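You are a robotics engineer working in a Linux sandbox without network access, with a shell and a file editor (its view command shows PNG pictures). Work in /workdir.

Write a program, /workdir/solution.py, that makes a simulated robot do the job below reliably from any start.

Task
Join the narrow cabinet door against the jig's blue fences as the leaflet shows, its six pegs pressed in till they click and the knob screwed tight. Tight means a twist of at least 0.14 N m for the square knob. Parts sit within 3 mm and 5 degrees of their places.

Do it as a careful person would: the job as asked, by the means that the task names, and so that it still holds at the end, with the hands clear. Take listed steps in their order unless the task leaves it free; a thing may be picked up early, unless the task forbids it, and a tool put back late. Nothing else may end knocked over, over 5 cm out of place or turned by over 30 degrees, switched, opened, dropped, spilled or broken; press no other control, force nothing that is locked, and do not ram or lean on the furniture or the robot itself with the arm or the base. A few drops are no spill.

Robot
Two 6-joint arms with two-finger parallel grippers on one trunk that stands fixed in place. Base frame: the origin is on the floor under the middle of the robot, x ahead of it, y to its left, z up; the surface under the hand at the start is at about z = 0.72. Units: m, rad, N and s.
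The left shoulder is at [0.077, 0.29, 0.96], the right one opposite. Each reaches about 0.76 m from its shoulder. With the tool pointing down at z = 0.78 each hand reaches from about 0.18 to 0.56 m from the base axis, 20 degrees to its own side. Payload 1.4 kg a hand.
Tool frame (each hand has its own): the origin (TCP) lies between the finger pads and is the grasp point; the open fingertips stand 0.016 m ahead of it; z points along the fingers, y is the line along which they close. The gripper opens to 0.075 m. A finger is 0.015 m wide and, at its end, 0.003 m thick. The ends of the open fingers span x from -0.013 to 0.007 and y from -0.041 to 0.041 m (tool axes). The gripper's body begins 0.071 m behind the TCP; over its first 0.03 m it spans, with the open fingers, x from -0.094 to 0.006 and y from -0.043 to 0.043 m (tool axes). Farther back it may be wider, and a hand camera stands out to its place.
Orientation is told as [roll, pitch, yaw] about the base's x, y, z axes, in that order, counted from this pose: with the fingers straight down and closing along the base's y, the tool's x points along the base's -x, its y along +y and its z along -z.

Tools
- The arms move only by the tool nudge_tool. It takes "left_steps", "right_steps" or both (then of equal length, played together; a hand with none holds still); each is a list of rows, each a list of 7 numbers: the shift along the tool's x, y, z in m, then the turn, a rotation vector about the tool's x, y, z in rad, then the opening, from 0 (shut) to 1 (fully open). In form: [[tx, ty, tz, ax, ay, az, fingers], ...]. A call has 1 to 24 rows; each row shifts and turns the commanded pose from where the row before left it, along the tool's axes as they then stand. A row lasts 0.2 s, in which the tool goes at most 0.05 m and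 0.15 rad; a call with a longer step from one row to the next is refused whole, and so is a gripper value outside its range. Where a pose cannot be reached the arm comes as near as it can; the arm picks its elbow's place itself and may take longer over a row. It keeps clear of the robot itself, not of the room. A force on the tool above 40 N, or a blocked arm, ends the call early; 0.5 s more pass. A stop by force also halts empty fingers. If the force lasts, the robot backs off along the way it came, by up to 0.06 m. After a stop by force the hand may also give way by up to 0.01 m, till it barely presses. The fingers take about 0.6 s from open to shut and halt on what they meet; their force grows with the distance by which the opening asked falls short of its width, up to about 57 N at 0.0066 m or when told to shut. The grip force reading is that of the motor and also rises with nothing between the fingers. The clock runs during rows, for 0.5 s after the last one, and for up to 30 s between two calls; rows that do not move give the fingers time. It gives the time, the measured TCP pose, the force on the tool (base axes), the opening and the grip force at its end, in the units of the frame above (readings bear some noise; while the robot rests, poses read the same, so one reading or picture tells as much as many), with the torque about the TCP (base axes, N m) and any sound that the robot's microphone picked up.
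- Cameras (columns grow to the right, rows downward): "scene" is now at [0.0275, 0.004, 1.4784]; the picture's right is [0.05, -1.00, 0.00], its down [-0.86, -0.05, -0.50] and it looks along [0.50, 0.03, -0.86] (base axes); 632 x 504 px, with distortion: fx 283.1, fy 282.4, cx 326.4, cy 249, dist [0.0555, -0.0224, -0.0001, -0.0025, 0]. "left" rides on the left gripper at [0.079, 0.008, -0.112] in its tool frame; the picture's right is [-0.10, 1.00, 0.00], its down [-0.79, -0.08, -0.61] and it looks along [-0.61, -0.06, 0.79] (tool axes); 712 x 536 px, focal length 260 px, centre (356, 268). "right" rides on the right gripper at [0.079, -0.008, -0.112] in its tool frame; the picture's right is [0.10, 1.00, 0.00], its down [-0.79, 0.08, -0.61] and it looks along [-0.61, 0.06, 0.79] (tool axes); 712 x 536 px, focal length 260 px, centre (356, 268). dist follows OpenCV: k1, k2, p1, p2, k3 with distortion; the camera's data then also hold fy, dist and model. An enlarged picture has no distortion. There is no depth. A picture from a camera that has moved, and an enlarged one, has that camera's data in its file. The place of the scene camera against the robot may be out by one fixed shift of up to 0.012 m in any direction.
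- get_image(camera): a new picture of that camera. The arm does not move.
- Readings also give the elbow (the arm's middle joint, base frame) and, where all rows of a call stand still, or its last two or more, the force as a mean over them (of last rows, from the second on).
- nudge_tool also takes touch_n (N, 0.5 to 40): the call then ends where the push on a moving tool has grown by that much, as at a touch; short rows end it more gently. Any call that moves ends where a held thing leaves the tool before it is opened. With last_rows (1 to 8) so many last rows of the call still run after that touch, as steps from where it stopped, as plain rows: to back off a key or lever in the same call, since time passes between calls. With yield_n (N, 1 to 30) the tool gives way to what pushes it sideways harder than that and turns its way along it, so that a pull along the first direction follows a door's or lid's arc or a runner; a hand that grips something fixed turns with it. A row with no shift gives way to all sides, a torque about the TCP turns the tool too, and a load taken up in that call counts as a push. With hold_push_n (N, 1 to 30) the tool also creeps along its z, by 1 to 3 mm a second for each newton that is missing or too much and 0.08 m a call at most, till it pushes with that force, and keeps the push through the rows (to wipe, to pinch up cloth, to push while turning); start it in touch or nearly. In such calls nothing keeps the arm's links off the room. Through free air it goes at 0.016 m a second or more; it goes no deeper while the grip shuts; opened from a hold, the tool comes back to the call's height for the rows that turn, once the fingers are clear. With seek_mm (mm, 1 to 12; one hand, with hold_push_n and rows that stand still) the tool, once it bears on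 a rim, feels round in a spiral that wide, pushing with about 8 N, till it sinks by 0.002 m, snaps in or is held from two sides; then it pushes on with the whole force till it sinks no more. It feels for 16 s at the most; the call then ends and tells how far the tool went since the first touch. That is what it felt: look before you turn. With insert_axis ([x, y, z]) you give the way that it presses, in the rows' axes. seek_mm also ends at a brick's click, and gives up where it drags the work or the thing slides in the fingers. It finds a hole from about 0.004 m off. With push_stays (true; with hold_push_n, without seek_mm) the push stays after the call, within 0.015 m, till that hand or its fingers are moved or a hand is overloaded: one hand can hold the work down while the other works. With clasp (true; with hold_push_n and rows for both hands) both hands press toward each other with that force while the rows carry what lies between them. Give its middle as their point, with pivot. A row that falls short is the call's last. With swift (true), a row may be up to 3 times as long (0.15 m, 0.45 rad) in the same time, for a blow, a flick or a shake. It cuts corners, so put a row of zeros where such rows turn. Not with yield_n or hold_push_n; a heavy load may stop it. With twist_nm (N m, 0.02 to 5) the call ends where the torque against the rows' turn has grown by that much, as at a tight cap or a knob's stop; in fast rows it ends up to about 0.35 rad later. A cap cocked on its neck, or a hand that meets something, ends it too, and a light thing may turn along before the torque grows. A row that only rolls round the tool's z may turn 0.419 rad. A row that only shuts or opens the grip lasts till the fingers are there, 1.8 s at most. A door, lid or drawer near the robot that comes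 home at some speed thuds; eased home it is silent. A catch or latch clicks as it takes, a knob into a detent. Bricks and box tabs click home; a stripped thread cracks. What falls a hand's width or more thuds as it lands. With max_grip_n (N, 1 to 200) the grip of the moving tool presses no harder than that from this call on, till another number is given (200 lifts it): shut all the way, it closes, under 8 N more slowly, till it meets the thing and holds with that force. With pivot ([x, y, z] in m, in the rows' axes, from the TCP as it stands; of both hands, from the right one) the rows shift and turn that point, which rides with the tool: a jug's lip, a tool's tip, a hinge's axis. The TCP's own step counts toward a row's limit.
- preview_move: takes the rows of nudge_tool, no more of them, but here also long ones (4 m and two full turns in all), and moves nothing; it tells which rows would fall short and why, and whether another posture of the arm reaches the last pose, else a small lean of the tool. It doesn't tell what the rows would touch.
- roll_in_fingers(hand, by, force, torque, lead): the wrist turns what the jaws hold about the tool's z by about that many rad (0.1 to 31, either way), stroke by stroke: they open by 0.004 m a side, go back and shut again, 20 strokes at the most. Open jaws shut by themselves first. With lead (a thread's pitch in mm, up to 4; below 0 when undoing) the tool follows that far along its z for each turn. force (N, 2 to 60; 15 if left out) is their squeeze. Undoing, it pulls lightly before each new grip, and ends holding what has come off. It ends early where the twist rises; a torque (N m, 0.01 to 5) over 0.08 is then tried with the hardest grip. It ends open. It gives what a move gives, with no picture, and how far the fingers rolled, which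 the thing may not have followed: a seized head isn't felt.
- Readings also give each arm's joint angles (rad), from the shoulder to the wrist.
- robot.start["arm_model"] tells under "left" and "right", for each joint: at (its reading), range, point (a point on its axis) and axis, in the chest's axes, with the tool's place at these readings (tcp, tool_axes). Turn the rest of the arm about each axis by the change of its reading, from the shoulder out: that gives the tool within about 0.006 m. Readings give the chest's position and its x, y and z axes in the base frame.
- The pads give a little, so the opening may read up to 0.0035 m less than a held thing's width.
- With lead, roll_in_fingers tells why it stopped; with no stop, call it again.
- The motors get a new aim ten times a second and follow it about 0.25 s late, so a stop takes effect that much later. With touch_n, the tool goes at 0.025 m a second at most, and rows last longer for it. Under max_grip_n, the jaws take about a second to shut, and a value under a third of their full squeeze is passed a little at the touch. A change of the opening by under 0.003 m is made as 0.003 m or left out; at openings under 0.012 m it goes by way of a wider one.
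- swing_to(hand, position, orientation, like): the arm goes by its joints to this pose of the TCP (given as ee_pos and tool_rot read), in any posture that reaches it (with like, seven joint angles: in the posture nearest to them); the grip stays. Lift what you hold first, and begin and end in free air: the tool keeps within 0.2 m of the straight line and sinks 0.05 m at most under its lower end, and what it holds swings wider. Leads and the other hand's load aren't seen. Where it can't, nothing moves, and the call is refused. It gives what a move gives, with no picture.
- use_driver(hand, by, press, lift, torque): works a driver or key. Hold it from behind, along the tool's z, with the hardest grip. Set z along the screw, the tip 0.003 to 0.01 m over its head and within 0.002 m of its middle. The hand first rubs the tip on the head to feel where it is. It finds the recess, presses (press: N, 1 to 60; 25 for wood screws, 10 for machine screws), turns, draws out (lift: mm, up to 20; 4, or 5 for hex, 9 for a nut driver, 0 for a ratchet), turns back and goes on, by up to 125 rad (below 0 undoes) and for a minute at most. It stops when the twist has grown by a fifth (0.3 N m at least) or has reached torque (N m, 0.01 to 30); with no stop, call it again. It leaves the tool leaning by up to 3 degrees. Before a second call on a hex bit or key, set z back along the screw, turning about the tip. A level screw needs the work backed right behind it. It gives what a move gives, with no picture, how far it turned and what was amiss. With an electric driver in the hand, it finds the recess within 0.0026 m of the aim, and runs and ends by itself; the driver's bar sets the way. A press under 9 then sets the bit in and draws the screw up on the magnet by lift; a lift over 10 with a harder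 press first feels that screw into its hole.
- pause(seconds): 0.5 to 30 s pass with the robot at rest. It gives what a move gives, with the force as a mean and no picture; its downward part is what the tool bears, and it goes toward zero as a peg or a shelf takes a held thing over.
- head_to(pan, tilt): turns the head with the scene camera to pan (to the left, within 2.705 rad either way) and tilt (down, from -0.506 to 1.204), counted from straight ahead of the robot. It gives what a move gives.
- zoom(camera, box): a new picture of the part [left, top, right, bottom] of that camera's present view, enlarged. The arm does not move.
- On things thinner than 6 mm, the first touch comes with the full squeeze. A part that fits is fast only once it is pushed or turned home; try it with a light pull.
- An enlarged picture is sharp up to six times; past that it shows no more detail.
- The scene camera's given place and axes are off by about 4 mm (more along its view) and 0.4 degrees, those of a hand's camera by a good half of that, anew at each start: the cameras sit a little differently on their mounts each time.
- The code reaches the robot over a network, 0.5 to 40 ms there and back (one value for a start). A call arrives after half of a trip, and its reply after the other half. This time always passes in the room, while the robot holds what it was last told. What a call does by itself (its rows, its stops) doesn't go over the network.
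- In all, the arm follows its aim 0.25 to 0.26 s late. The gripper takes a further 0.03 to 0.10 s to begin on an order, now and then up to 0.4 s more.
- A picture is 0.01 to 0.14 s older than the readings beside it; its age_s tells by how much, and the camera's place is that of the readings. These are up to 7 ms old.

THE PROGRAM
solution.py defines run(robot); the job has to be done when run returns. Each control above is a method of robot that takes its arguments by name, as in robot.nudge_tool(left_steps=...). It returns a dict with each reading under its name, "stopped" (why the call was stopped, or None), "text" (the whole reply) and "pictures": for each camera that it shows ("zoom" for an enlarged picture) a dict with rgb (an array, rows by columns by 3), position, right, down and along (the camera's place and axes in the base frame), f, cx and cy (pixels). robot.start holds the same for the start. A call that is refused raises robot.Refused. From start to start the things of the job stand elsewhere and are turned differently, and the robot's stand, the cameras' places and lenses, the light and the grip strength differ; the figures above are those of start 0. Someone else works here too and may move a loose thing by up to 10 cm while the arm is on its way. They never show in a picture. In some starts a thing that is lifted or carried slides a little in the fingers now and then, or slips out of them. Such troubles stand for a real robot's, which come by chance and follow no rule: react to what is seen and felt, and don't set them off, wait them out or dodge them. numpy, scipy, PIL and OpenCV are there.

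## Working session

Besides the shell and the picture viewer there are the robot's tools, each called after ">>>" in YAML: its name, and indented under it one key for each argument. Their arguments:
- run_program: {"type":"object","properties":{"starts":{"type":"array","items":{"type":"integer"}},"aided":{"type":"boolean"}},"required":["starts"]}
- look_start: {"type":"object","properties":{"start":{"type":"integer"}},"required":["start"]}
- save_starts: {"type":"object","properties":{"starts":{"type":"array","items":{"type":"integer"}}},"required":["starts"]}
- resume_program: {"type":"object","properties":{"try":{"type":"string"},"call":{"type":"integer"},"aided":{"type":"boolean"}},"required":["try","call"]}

Start 0 reads:
time: 0.0
left_ee_pos: [0.3063, 0.1377, 1.0198]
left_tool_rot: [0.002, -0.011, -0.009]
left_ft_force: [0.7, -0.4, -0.9]
left_moment: [0.01, 0.02, -0.02]
left_width: 0.075
left_grip_force: 0.0
left_joint angles: [0.515, 0.239, 0.0, 1.395, 1.499, 1.578, 0.506]
left_elbow: [0.132, 0.259, 1.2159]
right_ee_pos: [0.3644, -0.1518, 0.9432]
right_tool_rot: [0.009, -0.003, 0.008]
right_ft_force: [-0.7, -0.3, -0.3]
right_moment: [-0.01, 0.01, -0.02]
right_width: 0.075
right_grip_force: 0.2
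right_joint angles: [0.4, 0.412, 0.0, 1.471, 1.251, 1.564, 0.391]
right_elbow: [0.1758, -0.251, 1.2019]
chest position: [0.0, -0.0002, 0.96]
chest axes: [[1.0, 0.0, 0.0], [0.0, 1.0, 0.0], [0.0, 0.0, 1.0]]
head pan, tilt: [0.054, 1.042]
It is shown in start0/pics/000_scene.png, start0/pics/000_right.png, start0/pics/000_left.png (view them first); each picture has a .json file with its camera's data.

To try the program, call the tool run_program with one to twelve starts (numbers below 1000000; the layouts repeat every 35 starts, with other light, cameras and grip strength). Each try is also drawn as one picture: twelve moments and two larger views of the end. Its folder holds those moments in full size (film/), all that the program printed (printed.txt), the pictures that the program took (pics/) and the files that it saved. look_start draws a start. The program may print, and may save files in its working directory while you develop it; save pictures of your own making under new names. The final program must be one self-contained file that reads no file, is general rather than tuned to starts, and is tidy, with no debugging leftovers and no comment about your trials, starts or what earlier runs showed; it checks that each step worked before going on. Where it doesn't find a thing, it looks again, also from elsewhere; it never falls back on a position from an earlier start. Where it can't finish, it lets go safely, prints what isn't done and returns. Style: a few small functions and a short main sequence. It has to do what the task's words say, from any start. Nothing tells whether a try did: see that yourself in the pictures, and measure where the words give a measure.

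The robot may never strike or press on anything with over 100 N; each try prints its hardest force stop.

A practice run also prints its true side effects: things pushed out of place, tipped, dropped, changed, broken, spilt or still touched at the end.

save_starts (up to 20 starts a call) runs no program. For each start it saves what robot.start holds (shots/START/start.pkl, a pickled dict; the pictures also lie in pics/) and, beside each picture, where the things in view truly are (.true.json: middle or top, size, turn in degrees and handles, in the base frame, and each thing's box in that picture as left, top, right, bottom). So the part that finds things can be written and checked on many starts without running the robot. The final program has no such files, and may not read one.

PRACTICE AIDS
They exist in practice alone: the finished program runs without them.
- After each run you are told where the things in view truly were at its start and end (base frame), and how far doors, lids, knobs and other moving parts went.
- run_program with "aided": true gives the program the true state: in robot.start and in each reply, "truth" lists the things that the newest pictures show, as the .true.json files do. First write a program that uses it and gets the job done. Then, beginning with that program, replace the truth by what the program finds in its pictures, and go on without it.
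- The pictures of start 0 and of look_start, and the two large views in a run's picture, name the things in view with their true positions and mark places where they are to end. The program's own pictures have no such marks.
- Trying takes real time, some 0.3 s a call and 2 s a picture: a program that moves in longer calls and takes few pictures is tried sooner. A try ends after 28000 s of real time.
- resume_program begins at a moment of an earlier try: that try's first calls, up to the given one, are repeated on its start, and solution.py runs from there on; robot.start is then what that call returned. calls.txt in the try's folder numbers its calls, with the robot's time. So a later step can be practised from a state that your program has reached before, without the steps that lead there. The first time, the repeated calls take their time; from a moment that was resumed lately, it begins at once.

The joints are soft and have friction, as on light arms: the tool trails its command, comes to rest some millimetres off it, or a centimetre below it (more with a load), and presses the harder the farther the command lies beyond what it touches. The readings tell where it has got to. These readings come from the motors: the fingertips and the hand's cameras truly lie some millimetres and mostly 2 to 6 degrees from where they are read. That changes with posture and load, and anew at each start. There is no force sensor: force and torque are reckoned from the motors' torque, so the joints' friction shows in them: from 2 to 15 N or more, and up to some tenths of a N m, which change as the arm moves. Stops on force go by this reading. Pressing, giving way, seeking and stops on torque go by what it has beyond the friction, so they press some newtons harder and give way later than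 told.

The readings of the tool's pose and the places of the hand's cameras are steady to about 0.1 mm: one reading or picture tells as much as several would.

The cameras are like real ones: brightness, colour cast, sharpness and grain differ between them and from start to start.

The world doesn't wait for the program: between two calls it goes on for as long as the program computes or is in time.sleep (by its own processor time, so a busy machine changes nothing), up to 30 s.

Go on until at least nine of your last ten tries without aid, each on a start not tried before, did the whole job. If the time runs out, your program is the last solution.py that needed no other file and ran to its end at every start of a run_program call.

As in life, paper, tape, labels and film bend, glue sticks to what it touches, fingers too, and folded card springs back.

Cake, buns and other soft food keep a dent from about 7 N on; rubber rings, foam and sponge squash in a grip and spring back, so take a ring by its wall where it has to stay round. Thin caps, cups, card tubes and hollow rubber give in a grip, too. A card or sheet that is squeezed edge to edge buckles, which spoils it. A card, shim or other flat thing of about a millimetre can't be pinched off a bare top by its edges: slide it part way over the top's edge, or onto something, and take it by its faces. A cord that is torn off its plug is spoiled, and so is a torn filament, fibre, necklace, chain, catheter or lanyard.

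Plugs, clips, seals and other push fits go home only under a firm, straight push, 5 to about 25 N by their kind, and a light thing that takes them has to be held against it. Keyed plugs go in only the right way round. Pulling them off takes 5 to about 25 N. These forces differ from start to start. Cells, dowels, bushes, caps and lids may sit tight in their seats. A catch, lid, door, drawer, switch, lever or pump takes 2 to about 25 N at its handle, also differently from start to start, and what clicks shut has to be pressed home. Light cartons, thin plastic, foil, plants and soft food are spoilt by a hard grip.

```bash
cd /workdir; ls -laR . | head -50; cat start0/pics/*.json
```

```text
.:
total 16
drwxr-xr-x  4 agent agent 4096 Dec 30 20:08 .
drwxr-xr-x 22 root  root  4096 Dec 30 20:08 ..
drwxr-xr-x  2 agent agent 4096 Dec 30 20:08 pics
drwxr-xr-x  3 agent agent 4096 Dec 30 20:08 start0

./pics:
total 8
drwxr-xr-x 2 agent agent 4096 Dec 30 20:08 .
drwxr-xr-x 4 agent agent 4096 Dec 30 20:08 ..

./start0:
total 12
drwxr-xr-x 3 agent agent 4096 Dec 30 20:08 .
drwxr-xr-x 4 agent agent 4096 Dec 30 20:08 ..
drwxr-xr-x 2 agent agent 4096 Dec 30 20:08 pics

./start0/pics:
total 1464
drwxr-xr-x 2 agent agent   4096 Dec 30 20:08 .
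drwxr-xr-x 3 agent agent   4096 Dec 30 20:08 ..
-rw-r--r-- 1 agent agent    197 Jan  1  1970 000_left.json
-rw-r--r-- 1 agent agent 547628 Jan  1  1970 000_left.png
-rw-r--r-- 1 agent agent    199 Jan  1  1970 000_right.json
-rw-r--r-- 1 agent agent 491955 Jan  1  1970 000_right.png
-rw-r--r-- 1 agent agent    276 Jan  1  1970 000_scene.json
-rw-r--r-- 1 agent agent 432728 Jan  1  1970 000_scene.png
{"position": [0.2268, 0.145, 1.1307], "right": [0.1047, 0.9945, 0.0039], "down": [0.7814, -0.0848, 0.6182], "along": [0.6151, -0.0616, -0.786], "f": 260.1, "cx": 356.0, "cy": 268.0, "age_s": 0.043}{"position": [0.2843, -0.1606, 1.0554], "right": [-0.1071, 0.9942, 0.0098], "down": [0.7854, 0.0786, 0.6141], "along": [0.6097, 0.0735, -0.7892], "f": 260.1, "cx": 356.0, "cy": 268.0, "age_s": 0.043}{"position": [0.0275, 0.004, 1.4784], "right": [0.0545, -0.9985, 0.0], "down": [-0.8622, -0.047, -0.5044], "along": [0.5036, 0.0275, -0.8635], "f": 283.1, "cx": 326.4, "cy": 249.0, "fy": 282.4, "dist": [0.0555, -0.0224, -0.0001, -0.0025, 0], "model": "radial", "age_s": 0.048}
```

View /workdir/start0/pics/000_scene.png

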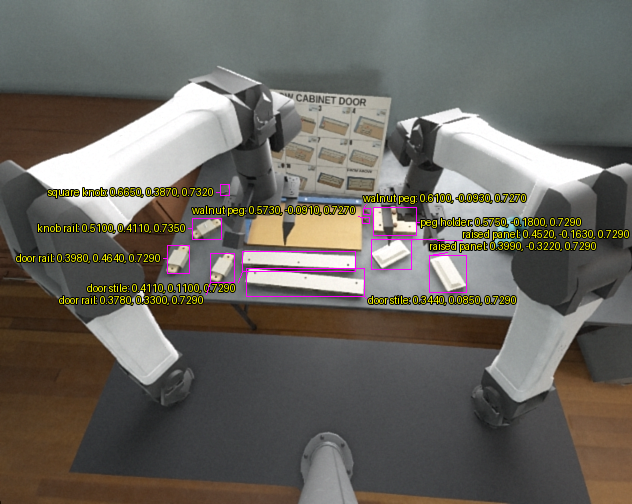

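View /workdir/start0/pics/000_right.png

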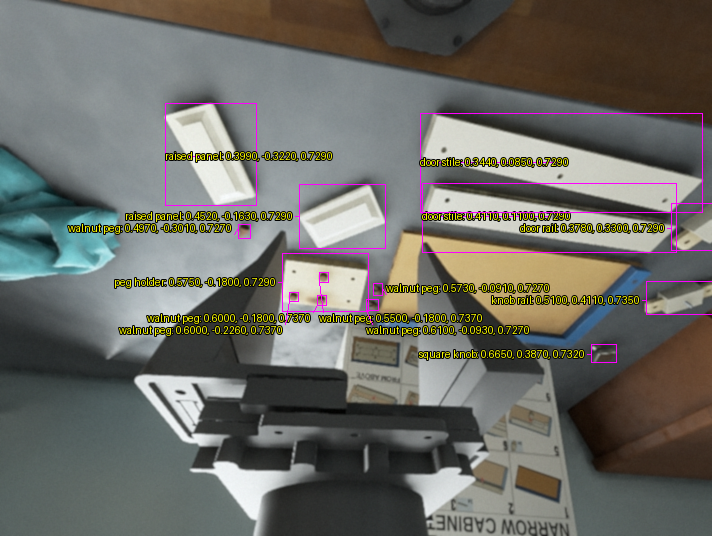

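View /workdir/start0/pics/000_left.png

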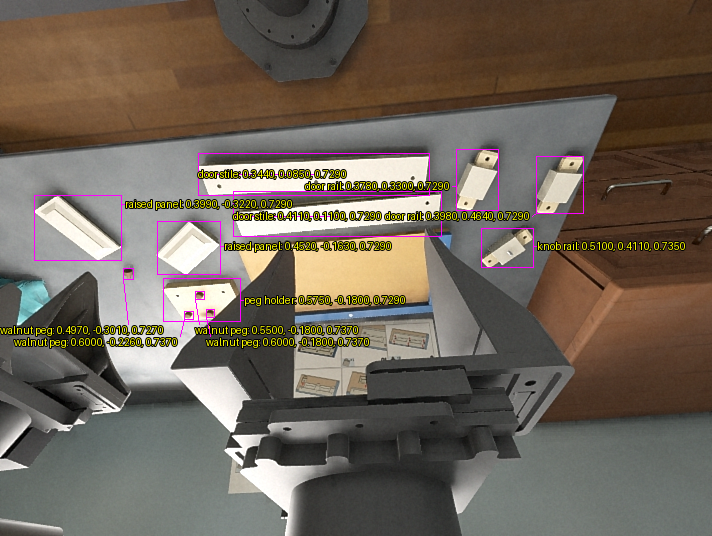

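>>> save_starts:
  starts: [0,1,2,3,4,5,6,7,8,9,10,11,12,13,14,15,16,17,18,19]

```text
shots/0: start.pkl, pics/000_scene.true.json, pics/000_right.true.json, pics/000_left.true.json
shots/1: start.pkl, pics/000_scene.true.json, pics/000_right.true.json, pics/000_left.true.json
shots/2: start.pkl, pics/000_scene.true.json, pics/000_right.true.json, pics/000_left.true.json
shots/3: start.pkl, pics/000_scene.true.json, pics/000_right.true.json, pics/000_left.true.json
shots/4: start.pkl, pics/000_scene.true.json, pics/000_right.true.json, pics/000_left.true.json
shots/5: start.pkl, pics/000_scene.true.json, pics/000_right.true.json, pics/000_left.true.json
shots/6: start.pkl, pics/000_scene.true.json, pics/000_right.true.json, pics/000_left.true.json
shots/7: start.pkl, pics/000_scene.true.json, pics/000_right.true.json, pics/000_left.true.json
shots/8: start.pkl, pics/000_scene.true.json, pics/000_right.true.json, pics/000_left.true.json
shots/9: start.pkl, pics/000_scene.true.json, pics/000_right.true.json, pics/000_left.true.json
shots/10: start.pkl, pics/000_scene.true.json, pics/000_right.true.json, pics/000_left.true.json
shots/11: start.pkl, pics/000_scene.true.json, pics/000_right.true.json, pics/000_left.true.json
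shots/12: start.pkl, pics/000_scene.true.json, pics/000_right.true.json, pics/000_left.true.json
shots/13: start.pkl, pics/000_scene.true.json, pics/000_right.true.json, pics/000_left.true.json
shots/14: start.pkl, pics/000_scene.true.json, pics/000_right.true.json, pics/000_left.true.json
shots/15: start.pkl, pics/000_scene.true.json, pics/000_right.true.json, pics/000_left.true.json
shots/16: start.pkl, pics/000_scene.true.json, pics/000_right.true.json, pics/000_left.true.json
shots/17: start.pkl, pics/000_scene.true.json, pics/000_right.true.json, pics/000_left.true.json
shots/18: start.pkl, pics/000_scene.true.json, pics/000_right.true.json, pics/000_left.true.json
shots/19: start.pkl, pics/000_scene.true.json, pics/000_right.true.json, pics/000_left.true.json
```

```bash
cd /workdir; nproc; free -g; python3 -c "import numpy, scipy, cv2, PIL, sys; print(sys.version, numpy.__version__, scipy.__version__, cv2.__version__, PIL.__version__)"; pip list 2>/dev/null
```

```text
2
               total        used        free      shared  buff/cache   available
Mem:               3           0           3           0           0           3
Swap:              0           0           0
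3.13.15 (main, Aug  5 2026, 12:25:43) [GCC 15.3.0] 2.3.5 1.16.1 4.12.0 12.3.0
```

>>> save_starts:
  starts: [20,21,22,23,24,25,26,27,28,29,30,31,32,33,34]

```text
shots/20: start.pkl, pics/000_scene.true.json, pics/000_right.true.json, pics/000_left.true.json
shots/21: start.pkl, pics/000_scene.true.json, pics/000_right.true.json, pics/000_left.true.json
shots/22: start.pkl, pics/000_scene.true.json, pics/000_right.true.json, pics/000_left.true.json
shots/23: start.pkl, pics/000_scene.true.json, pics/000_right.true.json, pics/000_left.true.json
shots/24: start.pkl, pics/000_scene.true.json, pics/000_right.true.json, pics/000_left.true.json
shots/25: start.pkl, pics/000_scene.true.json, pics/000_right.true.json, pics/000_left.true.json
shots/26: start.pkl, pics/000_scene.true.json, pics/000_right.true.json, pics/000_left.true.json
shots/27: start.pkl, pics/000_scene.true.json, pics/000_right.true.json, pics/000_left.true.json
shots/28: start.pkl, pics/000_scene.true.json, pics/000_right.true.json, pics/000_left.true.json
shots/29: start.pkl, pics/000_scene.true.json, pics/000_right.true.json, pics/000_left.true.json
shots/30: start.pkl, pics/000_scene.true.json, pics/000_right.true.json, pics/000_left.true.json
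shots/31: start.pkl, pics/000_scene.true.json, pics/000_right.true.json, pics/000_left.true.json
shots/32: start.pkl, pics/000_scene.true.json, pics/000_right.true.json, pics/000_left.true.json
shots/33: start.pkl, pics/000_scene.true.json, pics/000_right.true.json, pics/000_left.true.json
shots/34: start.pkl, pics/000_scene.true.json, pics/000_right.true.json, pics/000_left.true.json
```

```bash
cd /workdir; cat shots/0/pics/000_scene.true.json; echo; python3 -c "
import pickle
s=pickle.load(open('shots/0/start.pkl','rb'))
for k,v in s.items():
    if k=='pictures':
        for c,p in v.items(): print(c,{a:(b.shape if a=='rgb' else b) for a,b in p.items()})
    else: print(k,repr(v))
"
```

```text
{"time_s": 0.0, "things": [{"name": "door stile", "centre": [0.411, 0.11, 0.729], "size": [0.33, 0.042, 0.019], "yaw": -90.0, "tilt": 0, "foot_top_z": [0.72, 0.739], "box": [242, 251, 355, 271]}, {"name": "door stile", "centre": [0.344, 0.085, 0.729], "size": [0.33, 0.042, 0.019], "yaw": 87.0, "tilt": 0, "foot_top_z": [0.72, 0.739], "box": [246, 268, 364, 296]}, {"name": "door rail", "centre": [0.398, 0.464, 0.729], "size": [0.04, 0.09, 0.019], "yaw": -99.0, "tilt": 0, "foot_top_z": [0.72, 0.739], "box": [167, 245, 189, 273]}, {"name": "door rail", "centre": [0.378, 0.33, 0.729], "size": [0.04, 0.09, 0.019], "yaw": -107.0, "tilt": 0, "foot_top_z": [0.72, 0.739], "box": [210, 253, 234, 282]}, {"name": "knob rail", "centre": [0.51, 0.411, 0.735], "size": [0.04, 0.09, 0.031], "yaw": 42.0, "tilt": 0, "foot_top_z": [0.72, 0.751], "box": [192, 218, 221, 239]}, {"name": "raised panel", "centre": [0.399, -0.322, 0.729], "size": [0.104, 0.058, 0.019], "yaw": -159.0, "tilt": 0, "foot_top_z": [0.72, 0.739], "box": [429, 255, 466, 292]}, {"name": "raised panel", "centre": [0.452, -0.163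, 0.729], "size": [0.104, 0.058, 0.019], "yaw": -57.0, "tilt": 0, "foot_top_z": [0.72, 0.739], "box": [371, 239, 411, 269]}, {"name": "walnut peg", "centre": [0.573, -0.091, 0.727], "size": [0.014, 0.014, 0.022], "yaw": 126.0, "tilt": 90, "foot_top_z": [0.718, 0.735], "box": [362, 217, 369, 223]}, {"name": "walnut peg", "centre": [0.55, -0.18, 0.737], "size": [0.014, 0.014, 0.022], "yaw": -90.0, "tilt": 0, "foot_top_z": [0.726, 0.748]}, {"name": "walnut peg", "centre": [0.497, -0.301, 0.727], "size": [0.014, 0.014, 0.022], "yaw": 64.0, "tilt": 90, "foot_top_z": [0.718, 0.735]}, {"name": "walnut peg", "centre": [0.61, -0.093, 0.727], "size": [0.014, 0.014, 0.022], "yaw": -129.0, "tilt": 90, "foot_top_z": [0.72, 0.734], "box": [363, 208, 370, 214]}, {"name": "walnut peg", "centre": [0.6, -0.18, 0.737], "size": [0.014, 0.014, 0.022], "yaw": -90.0, "tilt": 0, "foot_top_z": [0.726, 0.748]}, {"name": "walnut peg", "centre": [0.6, -0.226, 0.737], "size": [0.014, 0.014, 0.022], "yaw": -90.0, "tilt": 0, "foot_top_z": [0.726, 0.748]}, {"name": "square knob", "centre": [0.665, 0.387, 0.732], "size": [0.03, 0.03, 0.025], "yaw": 21.0, "tilt": 0, "foot_top_z": [0.72, 0.745], "box": [220, 184, 229, 195]}, {"name": "peg holder", "centre": [0.575, -0.18, 0.729], "size": [0.132, 0.09, 0.018], "yaw": -90.0, "tilt": 0, "foot_top_z": [0.72, 0.738], "box": [373, 207, 416, 235]}]}
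stopped None
text 'time: 0.0\nleft_ee_pos: [0.3063, 0.1377, 1.0198]\nleft_tool_rot: [0.002, -0.011, -0.009]\nleft_ft_force: [0.7, -0.4, -0.9]\nleft_moment: [0.01, 0.02, -0.02]\nleft_width: 0.075\nleft_grip_force: 0.0\nleft_joint angles: [0.515, 0.239, 0.0, 1.395, 1.499, 1.578, 0.506]\nleft_elbow: [0.132, 0.259, 1.2159]\nright_ee_pos: [0.3644, -0.1518, 0.9432]\nright_tool_rot: [0.009, -0.003, 0.008]\nright_ft_force: [-0.7, -0.3, -0.3]\nright_moment: [-0.01, 0.01, -0.02]\nright_width: 0.075\nright_grip_force: 0.2\nright_joint angles: [0.4, 0.412, 0.0, 1.471, 1.251, 1.564, 0.391]\nright_elbow: [0.1758, -0.251, 1.2019]\nchest position: [0.0, -0.0002, 0.96]\nchest axes: [[1.0, 0.0, 0.0], [0.0, 1.0, 0.0], [0.0, 0.0, 1.0]]\nhead pan, tilt: [0.054, 1.042]'
time 0.0
left_ee_pos [0.3063, 0.1377, 1.0198]
left_tool_rot [0.002, -0.011, -0.009]
left_ft_force [0.7, -0.4, -0.9]
left_moment [0.01, 0.02, -0.02]
left_width 0.075
left_grip_force 0.0
left_joint angles [0.515, 0.239, 0.0, 1.395, 1.499, 1.578, 0.506]
left_elbow [0.132, 0.259, 1.2159]
right_ee_pos [0.3644, -0.1518, 0.9432]
right_tool_rot [0.009, -0.003, 0.008]
right_ft_force [-0.7, -0.3, -0.3]
right_moment [-0.01, 0.01, -0.02]
right_width 0.075
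right_grip_force 0.2
right_joint angles [0.4, 0.412, 0.0, 1.471, 1.251, 1.564, 0.391]
right_elbow [0.1758, -0.251, 1.2019]
chest position [0.0, -0.0002, 0.96]
chest axes [[1.0, 0.0, 0.0], [0.0, 1.0, 0.0], [0.0, 0.0, 1.0]]
head pan, tilt [0.054, 1.042]
scene {'position': array([0.0275, 0.004 , 1.4784]), 'right': array([ 0.0545, -0.9985,  0.    ]), 'down': array([-0.8622, -0.047 , -0.5044]), 'along': array([ 0.5036,  0.0275, -0.8635]), 'f': 283.1, 'cx': 326.4, 'cy': 249.0, 'fy': 282.4, 'dist': array([ 0.0555, -0.0224, -0.0001, -0.0025,  0.    ]), 'model': 'radial', 'age_s': 0.048, 'rgb': (504, 632, 3)}
right {'position': array([ 0.2843, -0.1606,  1.0554]), 'right': array([-0.1071,  0.9942,  0.0098]), 'down': array([0.7854, 0.0786, 0.6141]), 'along': array([ 0.6097,  0.0735, -0.7892]), 'f': 260.1, 'cx': 356.0, 'cy': 268.0, 'age_s': 0.043, 'rgb': (536, 712, 3)}
left {'position': array([0.2268, 0.145 , 1.1307]), 'right': array([0.1047, 0.9945, 0.0039]), 'down': array([ 0.7814, -0.0848,  0.6182]), 'along': array([ 0.6151, -0.0616, -0.786 ]), 'f': 260.1, 'cx': 356.0, 'cy': 268.0, 'age_s': 0.043, 'rgb': (536, 712, 3)}
arm_model {'left': {'at': [0.51452, 0.23998, 0.0, 1.39504, 1.49941, 1.57778, 0.50649], 'range': [[-2.58309, 3.01942], [-1.53589, 2.05949], [0.0, 0.0], [0.03491, 3.05433], [-1.53589, 1.53589], [0.03491, 3.10669], [-2.05949, 2.05949]], 'point': [[0.06, 0.3, -0.0409], [0.0774, 0.2901, 0.0], [0.0774, 0.2901, 0.0], [0.132, 0.2593, 0.2564], [0.3482, 0.1371, 0.3006], [0.3831, 0.1174, 0.2269], [0.349, 0.1369, 0.1913]], 'axis': [[0.0, 0.0, -1.0], [0.4921, 0.8706, 0.0], [0.0, 0.0, 0.0], [0.4921, 0.8706, 0.0], [0.4921, 0.8706, 0.0], [0.8705, -0.4921, 0.0072], [-0.0097, -0.0025, 1.0]], 'slides': [False, False, False, False, False, False, False], 'tcp': [0.3063, 0.1376, 0.0599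], 'tool_axes': [[-0.9999, 0.0079, -0.0097], [0.0079, 1.0, 0.0026], [0.0097, 0.0025, -1.0]]}, 'right': {'at': [0.40003, 0.41172, 0.0, 1.47131, 1.25175, 1.56347, 0.3906], 'range': [[-2.58309, 3.01942], [-1.53589, 2.05949], [0.0, 0.0], [0.03491, 3.05433], [-1.53589, 1.53589], [0.03491, 3.10669], [-2.05949, 2.05949]], 'point': [[0.06, -0.3, -0.0409], [0.0784, -0.2922, 0.0], [0.0784, -0.2922, 0.0], [0.1757, -0.251, 0.2419], [0.4075, -0.1531, 0.2237], [0.4443, -0.1375, 0.15], [0.4081, -0.1526, 0.1145]], 'axis': [[0.0, 0.0, 1.0], [-0.3894, 0.9211, 0.0], [0.0, 0.0, 0.0], [-0.3894, 0.9211, 0.0], [-0.3894, 0.9211, 0.0], [-0.9211, -0.3894, -0.0068], [0.0034, 0.0094, -1.0]], 'slides': [False, False, False, False, False, False, False], 'tcp': [0.3645, -0.1518, -0.0167], 'tool_axes': [[-1.0, -0.0093, -0.0035], [-0.0093, 0.9999, 0.0094], [0.0034, 0.0094, -1.0]]}}
```

```bash
cd /workdir; cat > solution.py <<'EOF'
import numpy as np
def run(robot):
    r = robot.swing_to(hand="left", position=[0.25,0.45,1.0], orientation=[0,0,0.6])
    print(r["text"])
    r = robot.swing_to(hand="right", position=[0.25,-0.45,1.0], orientation=[0,0,-0.6])
    print(r["text"])
    r = robot.get_image(camera="scene")
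    print(r.keys(), r["text"])
    r = robot.zoom(camera="scene", box=[260,80,410,200])
    print(r["text"], {k:v for k,v in r["pictures"]["zoom"].items() if k!="rgb"}, r["pictures"]["zoom"]["rgb"].shape)
    robot.zoom(camera="scene", box=[270,100,335,152])
    robot.zoom(camera="scene", box=[330,100,395,152])
    robot.zoom(camera="scene", box=[270,145,335,197])
    robot.zoom(camera="scene", box=[330,145,395,197])
    robot.zoom(camera="scene", box=[230,180,380,300])
    robot.zoom(camera="scene", box=[150,180,280,290])
    robot.zoom(camera="scene", box=[350,190,480,300])
EOF
```

```text
(no output)
```

>>> run_program:
  starts: [0]
  aided: true

```text
start 0: the program ran to its end; ended at 3 s after 11 calls; force stops 0; side effects: none; picture: runs/003_start0/film.png
truly, at the start (base frame, m): door stile middle [0.411, 0.11, 0.729], turned -90.0 degrees; door stile middle [0.344, 0.085, 0.729], turned 87.0 degrees; door rail middle [0.398, 0.464, 0.729], turned -99.0 degrees; door rail middle [0.378, 0.33, 0.729], turned -107.0 degrees; knob rail middle [0.51, 0.411, 0.735], turned 42.0 degrees; raised panel middle [0.399, -0.322, 0.729], turned -159.0 degrees; raised panel middle [0.452, -0.163, 0.729], turned -57.0 degrees; walnut peg middle [0.573, -0.091, 0.727], turned 126.0 degrees; walnut peg middle [0.55, -0.18, 0.737], turned -90.0 degrees; walnut peg middle [0.497, -0.301, 0.727], turned 64.0 degrees; walnut peg middle [0.61, -0.093, 0.727], turned -129.0 degrees; walnut peg middle [0.6, -0.18, 0.737], turned -90.0 degrees; walnut peg middle [0.6, -0.226, 0.737], turned -90.0 degrees; square knob middle [0.665, 0.387, 0.732], turned 21.0 degrees; peg holder middle [0.575, -0.18, 0.729], turned -90.0 degrees
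truly, at the end (base frame, m): door stile middle [0.411, 0.11, 0.729], turned -90.0 degrees; door stile middle [0.344, 0.085, 0.729], turned 87.0 degrees; door rail middle [0.398, 0.464, 0.729], turned -99.0 degrees; door rail middle [0.378, 0.33, 0.729], turned -107.0 degrees; knob rail middle [0.51, 0.411, 0.735], turned 42.0 degrees; raised panel middle [0.399, -0.322, 0.729], turned -159.0 degrees; raised panel middle [0.452, -0.163, 0.729], turned -57.0 degrees; walnut peg middle [0.573, -0.091, 0.727], turned 126.0 degrees; walnut peg middle [0.55, -0.18, 0.737], turned -90.0 degrees; walnut peg middle [0.497, -0.301, 0.727], turned 64.0 degrees; walnut peg middle [0.61, -0.093, 0.727], turned -129.0 degrees; walnut peg middle [0.6, -0.18, 0.737], turned -90.0 degrees; walnut peg middle [0.6, -0.226, 0.737], turned -90.0 degrees; square knob middle [0.665, 0.387, 0.732], turned 21.0 degrees; small teal t-shirt middle [0.537, -0.611, 0.746], its own corners (two of the hem, then the upper outer ends) [[0.555, -0.619, 0.721], [0.521, -0.56, 0.721], [0.499, -0.524, 0.725], [0.603, -0.684, 0.721]], the middle of its top edge [0.537, -0.496, 0.721], 24% lying open
time: 1.5
left_ee_pos: [0.249, 0.4499, 1.0005]
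left_tool_rot: [0.012, 0.012, 0.614]
left_ft_force: [1.3, 1.2, 1.0]
left_moment: [-0.02, -0.02, 0.01]
left_width: 0.075
left_grip_force: 0.1
left_joint angles: [-0.654, 0.061, 0.0, 1.684, 1.408, 1.583, -0.04]
left_elbow: [0.0889, 0.3221, 1.224]
right_ee_pos: [0.3643, -0.1514, 0.9432]
right_tool_rot: [0.011, -0.003, 0.01]
right_ft_force: [-0.2, 0.3, -0.4]
right_moment: [0.01, 0.01, 0.01]
right_width: 0.075
right_grip_force: 0.0
right_joint angles: [0.401, 0.412, 0.0, 1.471, 1.251, 1.564, 0.391]
right_elbow: [0.1758, -0.251, 1.2019]
chest position: [0.0, -0.0002, 0.96]
chest axes: [[1.0, 0.0001, 0.0], [-0.0001, 1.0, 0.0], [0.0, 0.0, 1.0]]
head pan, tilt: [0.054, 1.042]
time: 2.9
left_ee_pos: [0.2492, 0.45, 1.0004]
left_tool_rot: [0.007, 0.011, 0.604]
left_ft_force: [1.5, 0.9, -0.3]
left_moment: [0.0, 0.01, -0.02]
left_width: 0.075
left_grip_force: 0.0
left_joint angles: [-0.656, 0.061, 0.0, 1.684, 1.407, 1.578, -0.052]
left_elbow: [0.0889, 0.3221, 1.224]
right_ee_pos: [0.2523, -0.4508, 0.9994]
right_tool_rot: [-0.004, -0.005, -0.614]
right_ft_force: [1.1, -0.8, 0.2]
right_moment: [-0.02, 0.0, -0.01]
right_width: 0.075
right_grip_force: 0.2
right_joint angles: [-0.654, 0.058, 0.0, 1.688, 1.389, 1.574, -0.04]
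right_elbow: [0.0878, -0.322, 1.224]
chest position: [0.0, -0.0002, 0.96]
chest axes: [[1.0, -0.0001, 0.0], [0.0001, 1.0, 0.0], [0.0, 0.0, 1.0]]
head pan, tilt: [0.054, 1.042]
dict_keys(['stopped', 'text', 'taken', 'truth', 'pictures']) taken
4.24 times; it has an f, cx and cy of its own {'position': array([0.0275, 0.004 , 1.4784]), 'right': array([ 0.0543, -0.9985,  0.    ]), 'down': array([-0.8622, -0.0469, -0.5044]), 'along': array([ 0.5036,  0.0274, -0.8635]), 'f': 1199.1, 'cx': 279.2, 'cy': 708.3, 'age_s': 0.029} (504, 632, 3)
```

```bash
cd /workdir; ls -R runs/003_start0; cat runs/003_start0/calls.txt
```

```text
runs/003_start0:
calls.txt
film
film.png
pics
printed.txt
solution.py

runs/003_start0/film:
00_0s.png
01_0s.png
02_0s.png
03_3s.png
04_3s.png
05_3s.png
06_3s.png
07_3s.png
08_3s.png
09_3s.png
10_3s.png
11_3s.png

runs/003_start0/pics:
000_left.json
000_left.png
000_right.json
000_right.png
000_scene.json
000_scene.png
003_scene.json
003_scene.png
004_zoom.json
004_zoom.png
005_zoom.json
005_zoom.png
006_zoom.json
006_zoom.png
007_zoom.json
007_zoom.png
008_zoom.json
008_zoom.png
009_zoom.json
009_zoom.png
010_zoom.json
010_zoom.png
011_zoom.json
011_zoom.png
1 1.5 s swing_to
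2 2.9 s swing_to
3 2.9 s get_image
4 3.0 s zoom
5 3.0 s zoom
6 3.0 s zoom
7 3.0 s zoom
8 3.0 s zoom
9 3.1 s zoom
10 3.1 s zoom
11 3.1 s zoom
```

View /workdir/runs/003_start0/film.png

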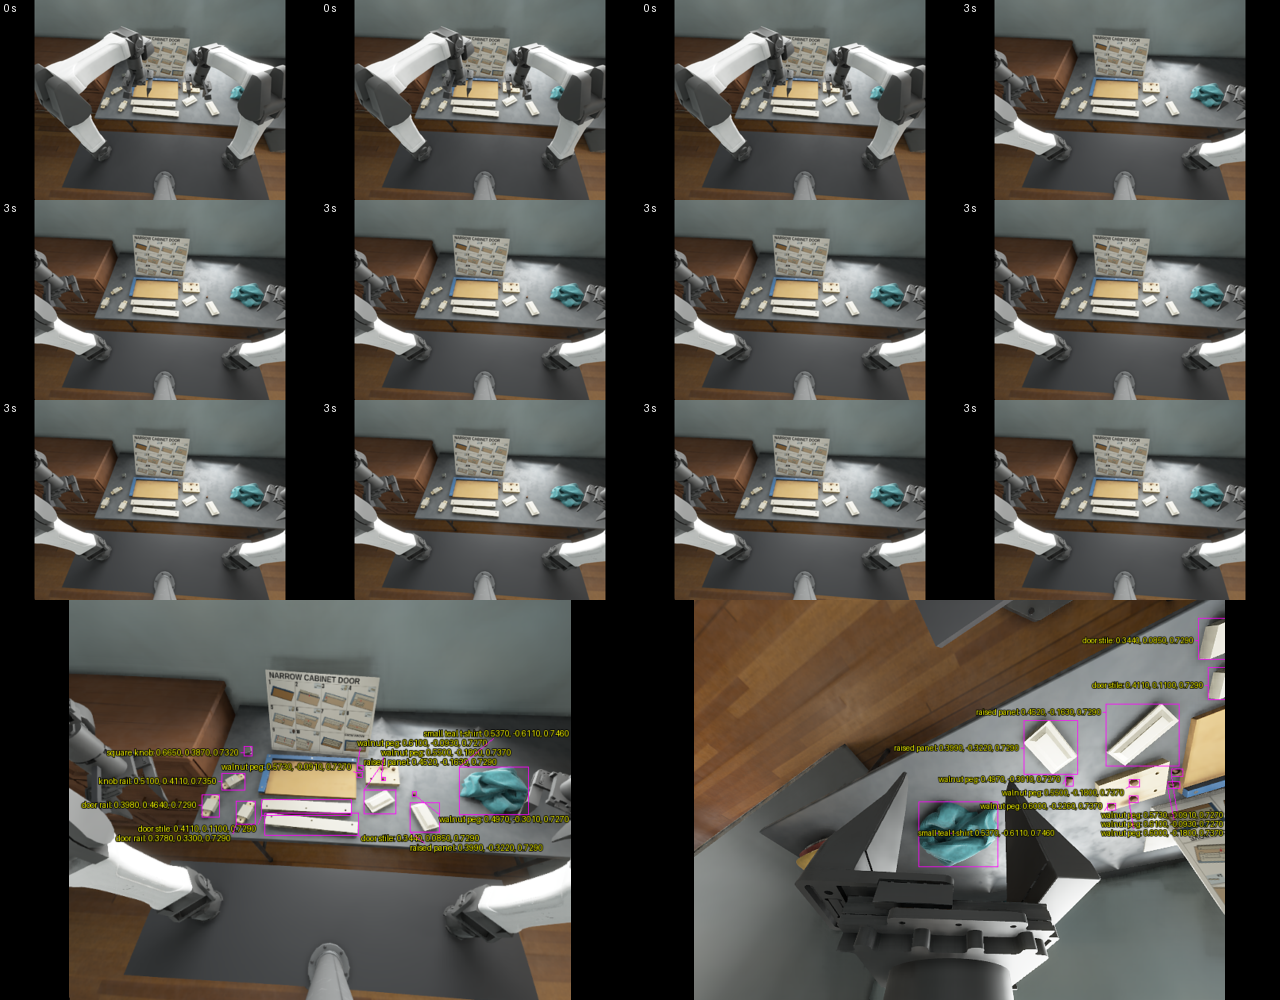

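View /workdir/runs/003_start0/pics/004_zoom.png

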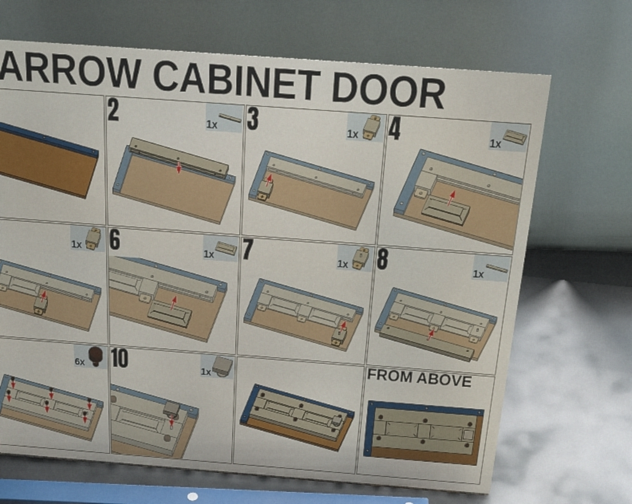

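```bash
cd /workdir; mkdir -p tmp; cat > mont.py <<'EOF'
import sys
from PIL import Image, ImageDraw
def mont(files, out, cols=2, scale=1.0, label=True):
    ims=[Image.open(f).convert('RGB') for f in files]
    ims=[i.resize((int(i.width*scale),int(i.height*scale)),Image.LANCZOS) for i in ims]
    w=max(i.width for i in ims);h=max(i.height for i in ims)
    rows=(len(ims)+cols-1)//cols
    M=Image.new('RGB',(w*cols,h*rows))
    for k,i in enumerate(ims):
        if label: ImageDraw.Draw(i).text((2,2),'/'.join(files[k].split('/')[-3::2]),fill=(255,255,0))
        M.paste(i,((k%cols)*w,(k//cols)*h))
    M.save(out)
if __name__=='__main__':
    mont(sys.argv[4:],sys.argv[1],int(sys.argv[2]),float(sys.argv[3]))
EOF
python3 mont.py tmp/a.png 2 1.2 runs/003_start0/pics/00[5-8]_zoom.png; python3 mont.py tmp/b.png 2 1.1 runs/003_start0/pics/009_zoom.png runs/003_start0/pics/01[01]_zoom.png runs/003_start0/pics/003_scene.png
```

```text
(no output)
```

View /workdir/tmp/a.png

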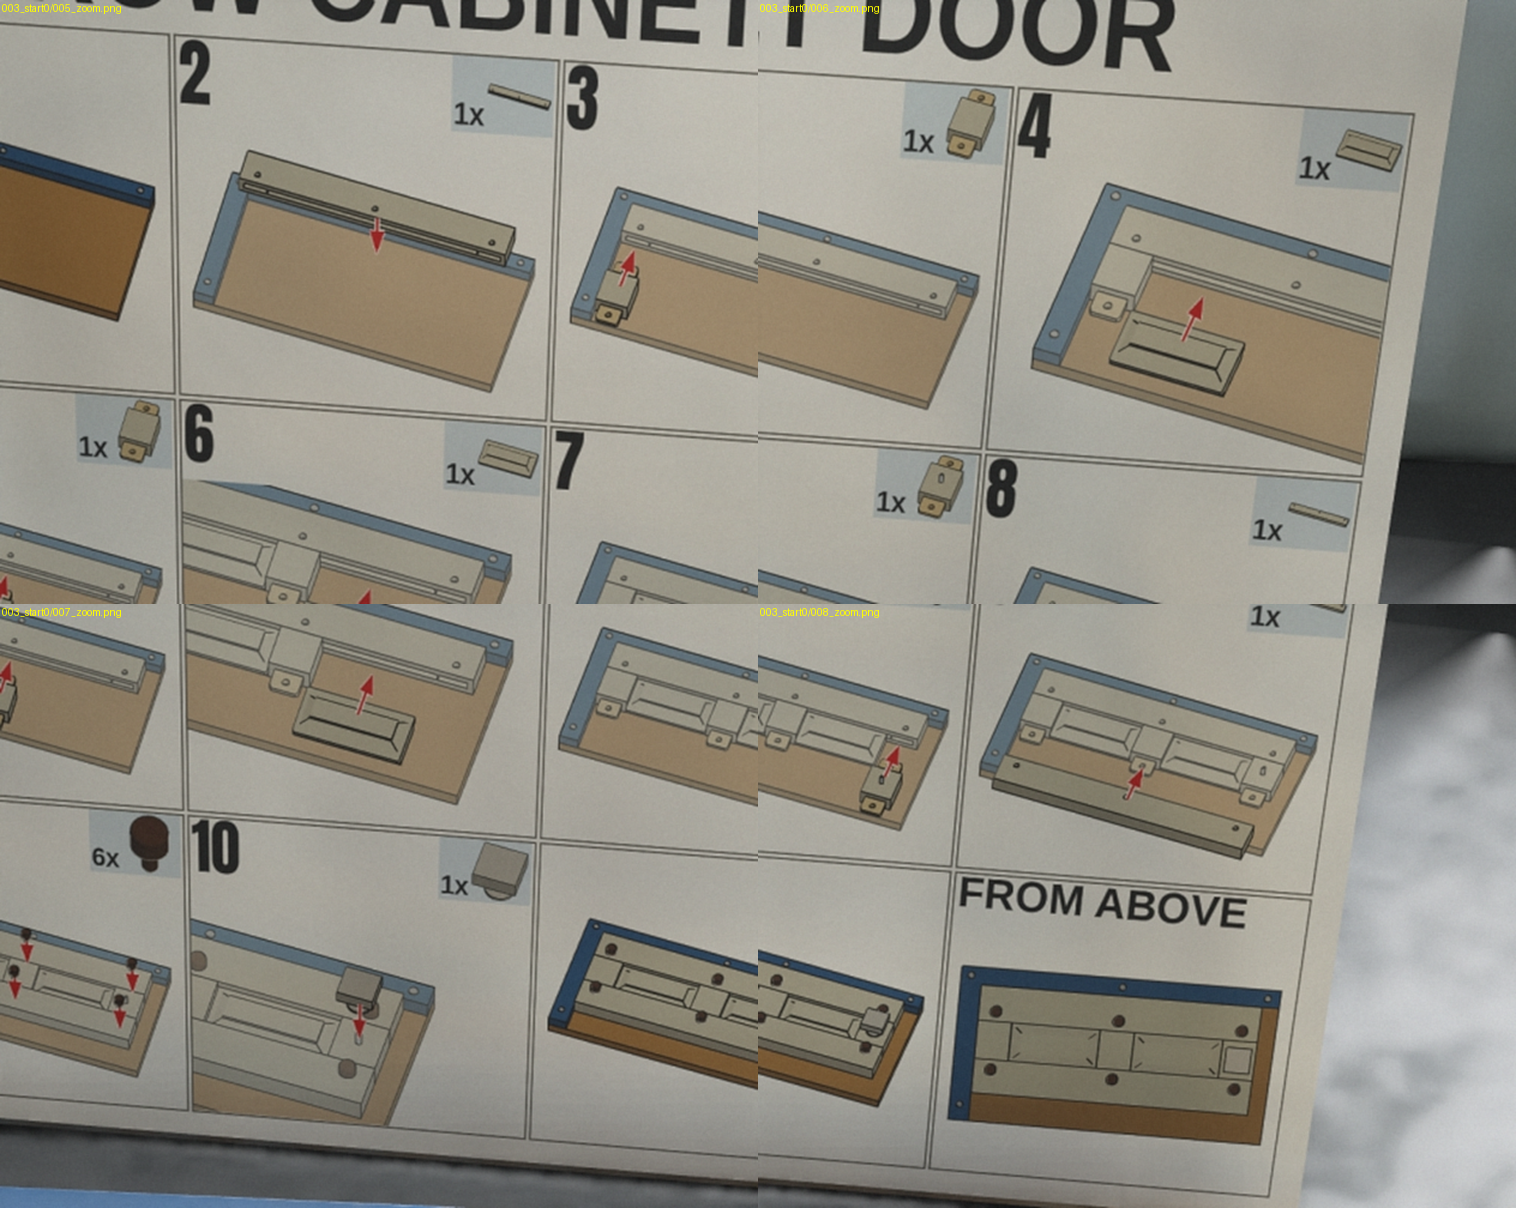

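View /workdir/tmp/b.png

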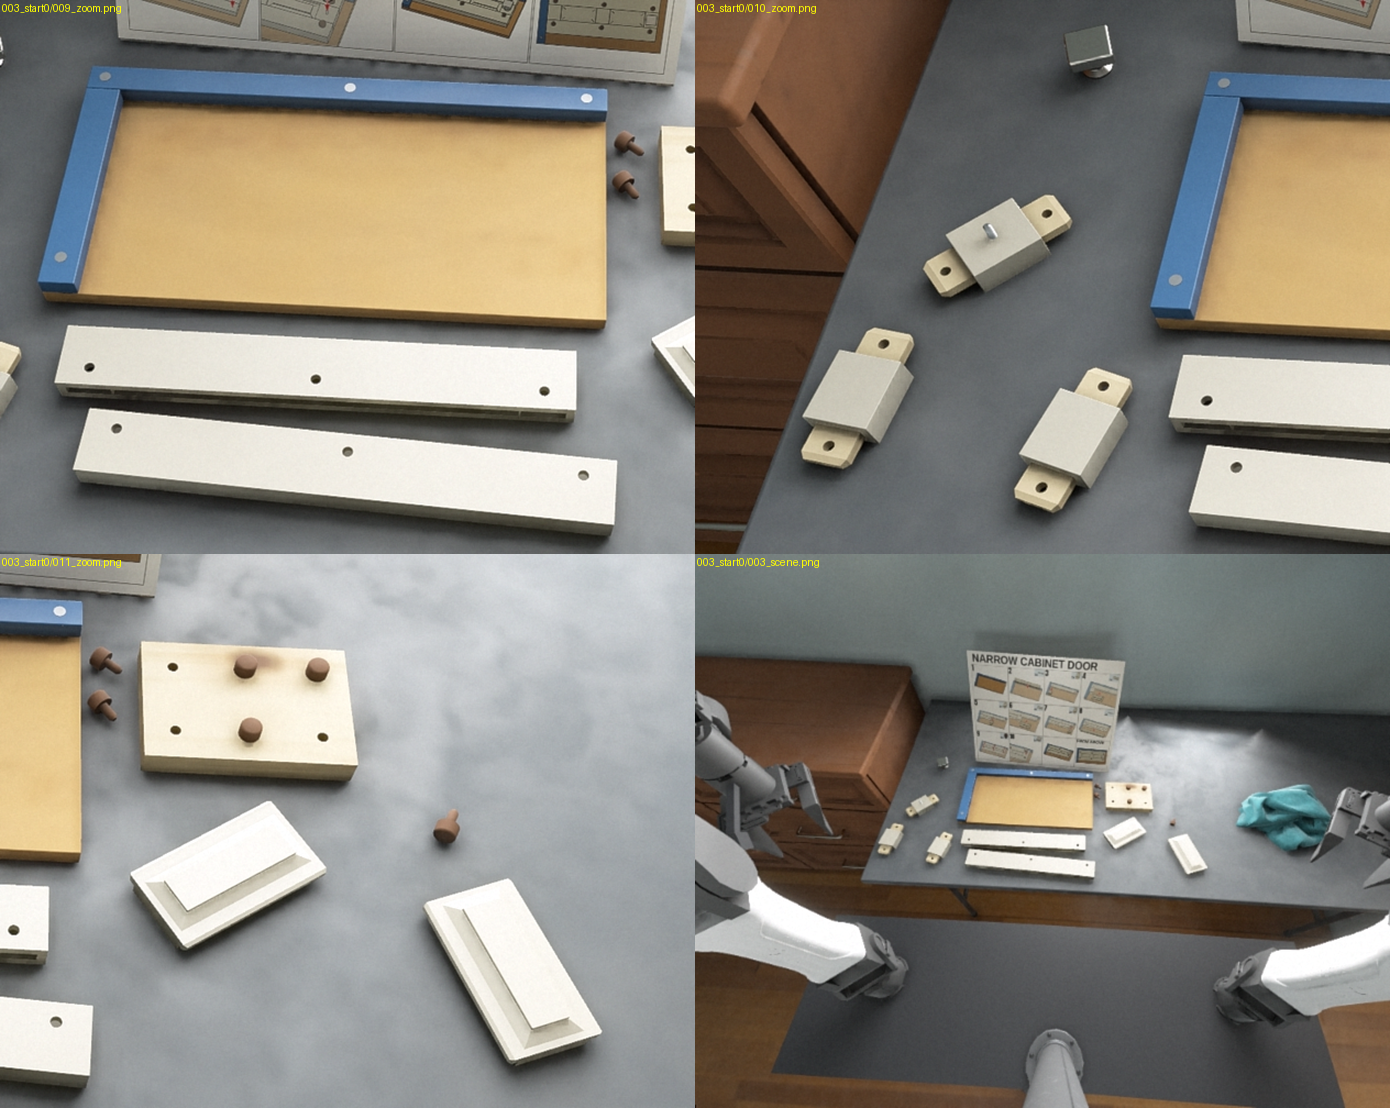

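```bash
cd /workdir; python3 - <<'EOF'
import pickle, numpy as np
from PIL import Image, ImageDraw
for part in range(3):
    M=Image.new('RGB',(4*480,3*360))
    for k in range(12):
        s=part*12+k
        if s>34: break
        d=pickle.load(open(f'shots/{s}/start.pkl','rb'))
        im=Image.fromarray(d['pictures']['scene']['rgb'])
        w,h=im.size
        im=im.crop((w*0.17,h*0.08,w*0.83,h*0.70)).resize((480,360),Image.LANCZOS)
        ImageDraw.Draw(im).text((2,2),f"{s} {w}x{h}",fill=(255,255,0))
        M.paste(im,((k%4)*480,(k//4)*360))
    M.save(f'tmp/all{part}.png')
EOF
python3 - <<'EOF'
import json,glob,pickle
for s in range(35):
    th={}
    for c in ['scene','left','right']:
        for t in json.load(open(f'/workdir/shots/{s}/pics/000_{c}.true.json'))['things']:
            th[(t['name'],tuple(t['centre']))]=t
    d=pickle.load(open(f'/workdir/shots/{s}/start.pkl','rb'))
    print(s, d['chest position'], d['head pan, tilt'], [ (c,p['rgb'].shape[:2],p['f']) for c,p in d['pictures'].items()])
    if s<4:
      for t in th.values(): print('   ',t['name'],t['centre'],t['size'],t['yaw'],t['tilt'])
EOF
```

```text
0 [0.0, -0.0002, 0.96] [0.054, 1.042] [('scene', (504, 632), 283.1), ('right', (536, 712), 260.1), ('left', (536, 712), 260.1)]
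    door stile [0.411, 0.11, 0.729] [0.33, 0.042, 0.019] -90.0 0
    door stile [0.344, 0.085, 0.729] [0.33, 0.042, 0.019] 87.0 0
    door rail [0.398, 0.464, 0.729] [0.04, 0.09, 0.019] -99.0 0
    door rail [0.378, 0.33, 0.729] [0.04, 0.09, 0.019] -107.0 0
    knob rail [0.51, 0.411, 0.735] [0.04, 0.09, 0.031] 42.0 0
    raised panel [0.399, -0.322, 0.729] [0.104, 0.058, 0.019] -159.0 0
    raised panel [0.452, -0.163, 0.729] [0.104, 0.058, 0.019] -57.0 0
    walnut peg [0.573, -0.091, 0.727] [0.014, 0.014, 0.022] 126.0 90
    walnut peg [0.55, -0.18, 0.737] [0.014, 0.014, 0.022] -90.0 0
    walnut peg [0.497, -0.301, 0.727] [0.014, 0.014, 0.022] 64.0 90
    walnut peg [0.61, -0.093, 0.727] [0.014, 0.014, 0.022] -129.0 90
    walnut peg [0.6, -0.18, 0.737] [0.014, 0.014, 0.022] -90.0 0
    walnut peg [0.6, -0.226, 0.737] [0.014, 0.014, 0.022] -90.0 0
    square knob [0.665, 0.387, 0.732] [0.03, 0.03, 0.025] 21.0 0
    peg holder [0.575, -0.18, 0.729] [0.132, 0.09, 0.018] -90.0 0
1 [-0.0001, 0.0001, 0.96] [0.354, 1.031] [('scene', (504, 632), 304.0), ('right', (536, 712), 260.1), ('left', (536, 712), 260.1)]
    door stile [0.365, 0.084, 0.729] [0.33, 0.042, 0.019] -88.0 0
    door stile [0.292, 0.078, 0.729] [0.33, 0.042, 0.019] 86.0 0
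    door rail [0.306, 0.455, 0.729] [0.04, 0.09, 0.019] 23.0 0
    door rail [0.313, 0.331, 0.729] [0.04, 0.09, 0.019] 179.0 0
    knob rail [0.403, 0.358, 0.735] [0.04, 0.09, 0.031] 38.0 0
    raised panel [0.647, -0.318, 0.729] [0.104, 0.058, 0.019] -133.0 0
    raised panel [0.319, -0.181, 0.729] [0.104, 0.058, 0.019] 40.0 0
    walnut peg [0.423, -0.126, 0.727] [0.014, 0.014, 0.022] 111.0 90
    walnut peg [0.462, -0.189, 0.727] [0.014, 0.014, 0.022] -80.0 90
    walnut peg [0.43, -0.266, 0.727] [0.014, 0.014, 0.022] -115.0 90
    walnut peg [0.495, -0.1, 0.727] [0.014, 0.014, 0.022] -14.0 90
    walnut peg [0.619, -0.16, 0.737] [0.014, 0.014, 0.022] -72.0 0
    walnut peg [0.633, -0.203, 0.737] [0.014, 0.014, 0.022] -72.0 0
    square knob [0.426, 0.462, 0.732] [0.03, 0.03, 0.025] -118.0 0Traceback (most recent call last):
  File "<stdin>", line 10, in <module>
KeyError: 'size'
```

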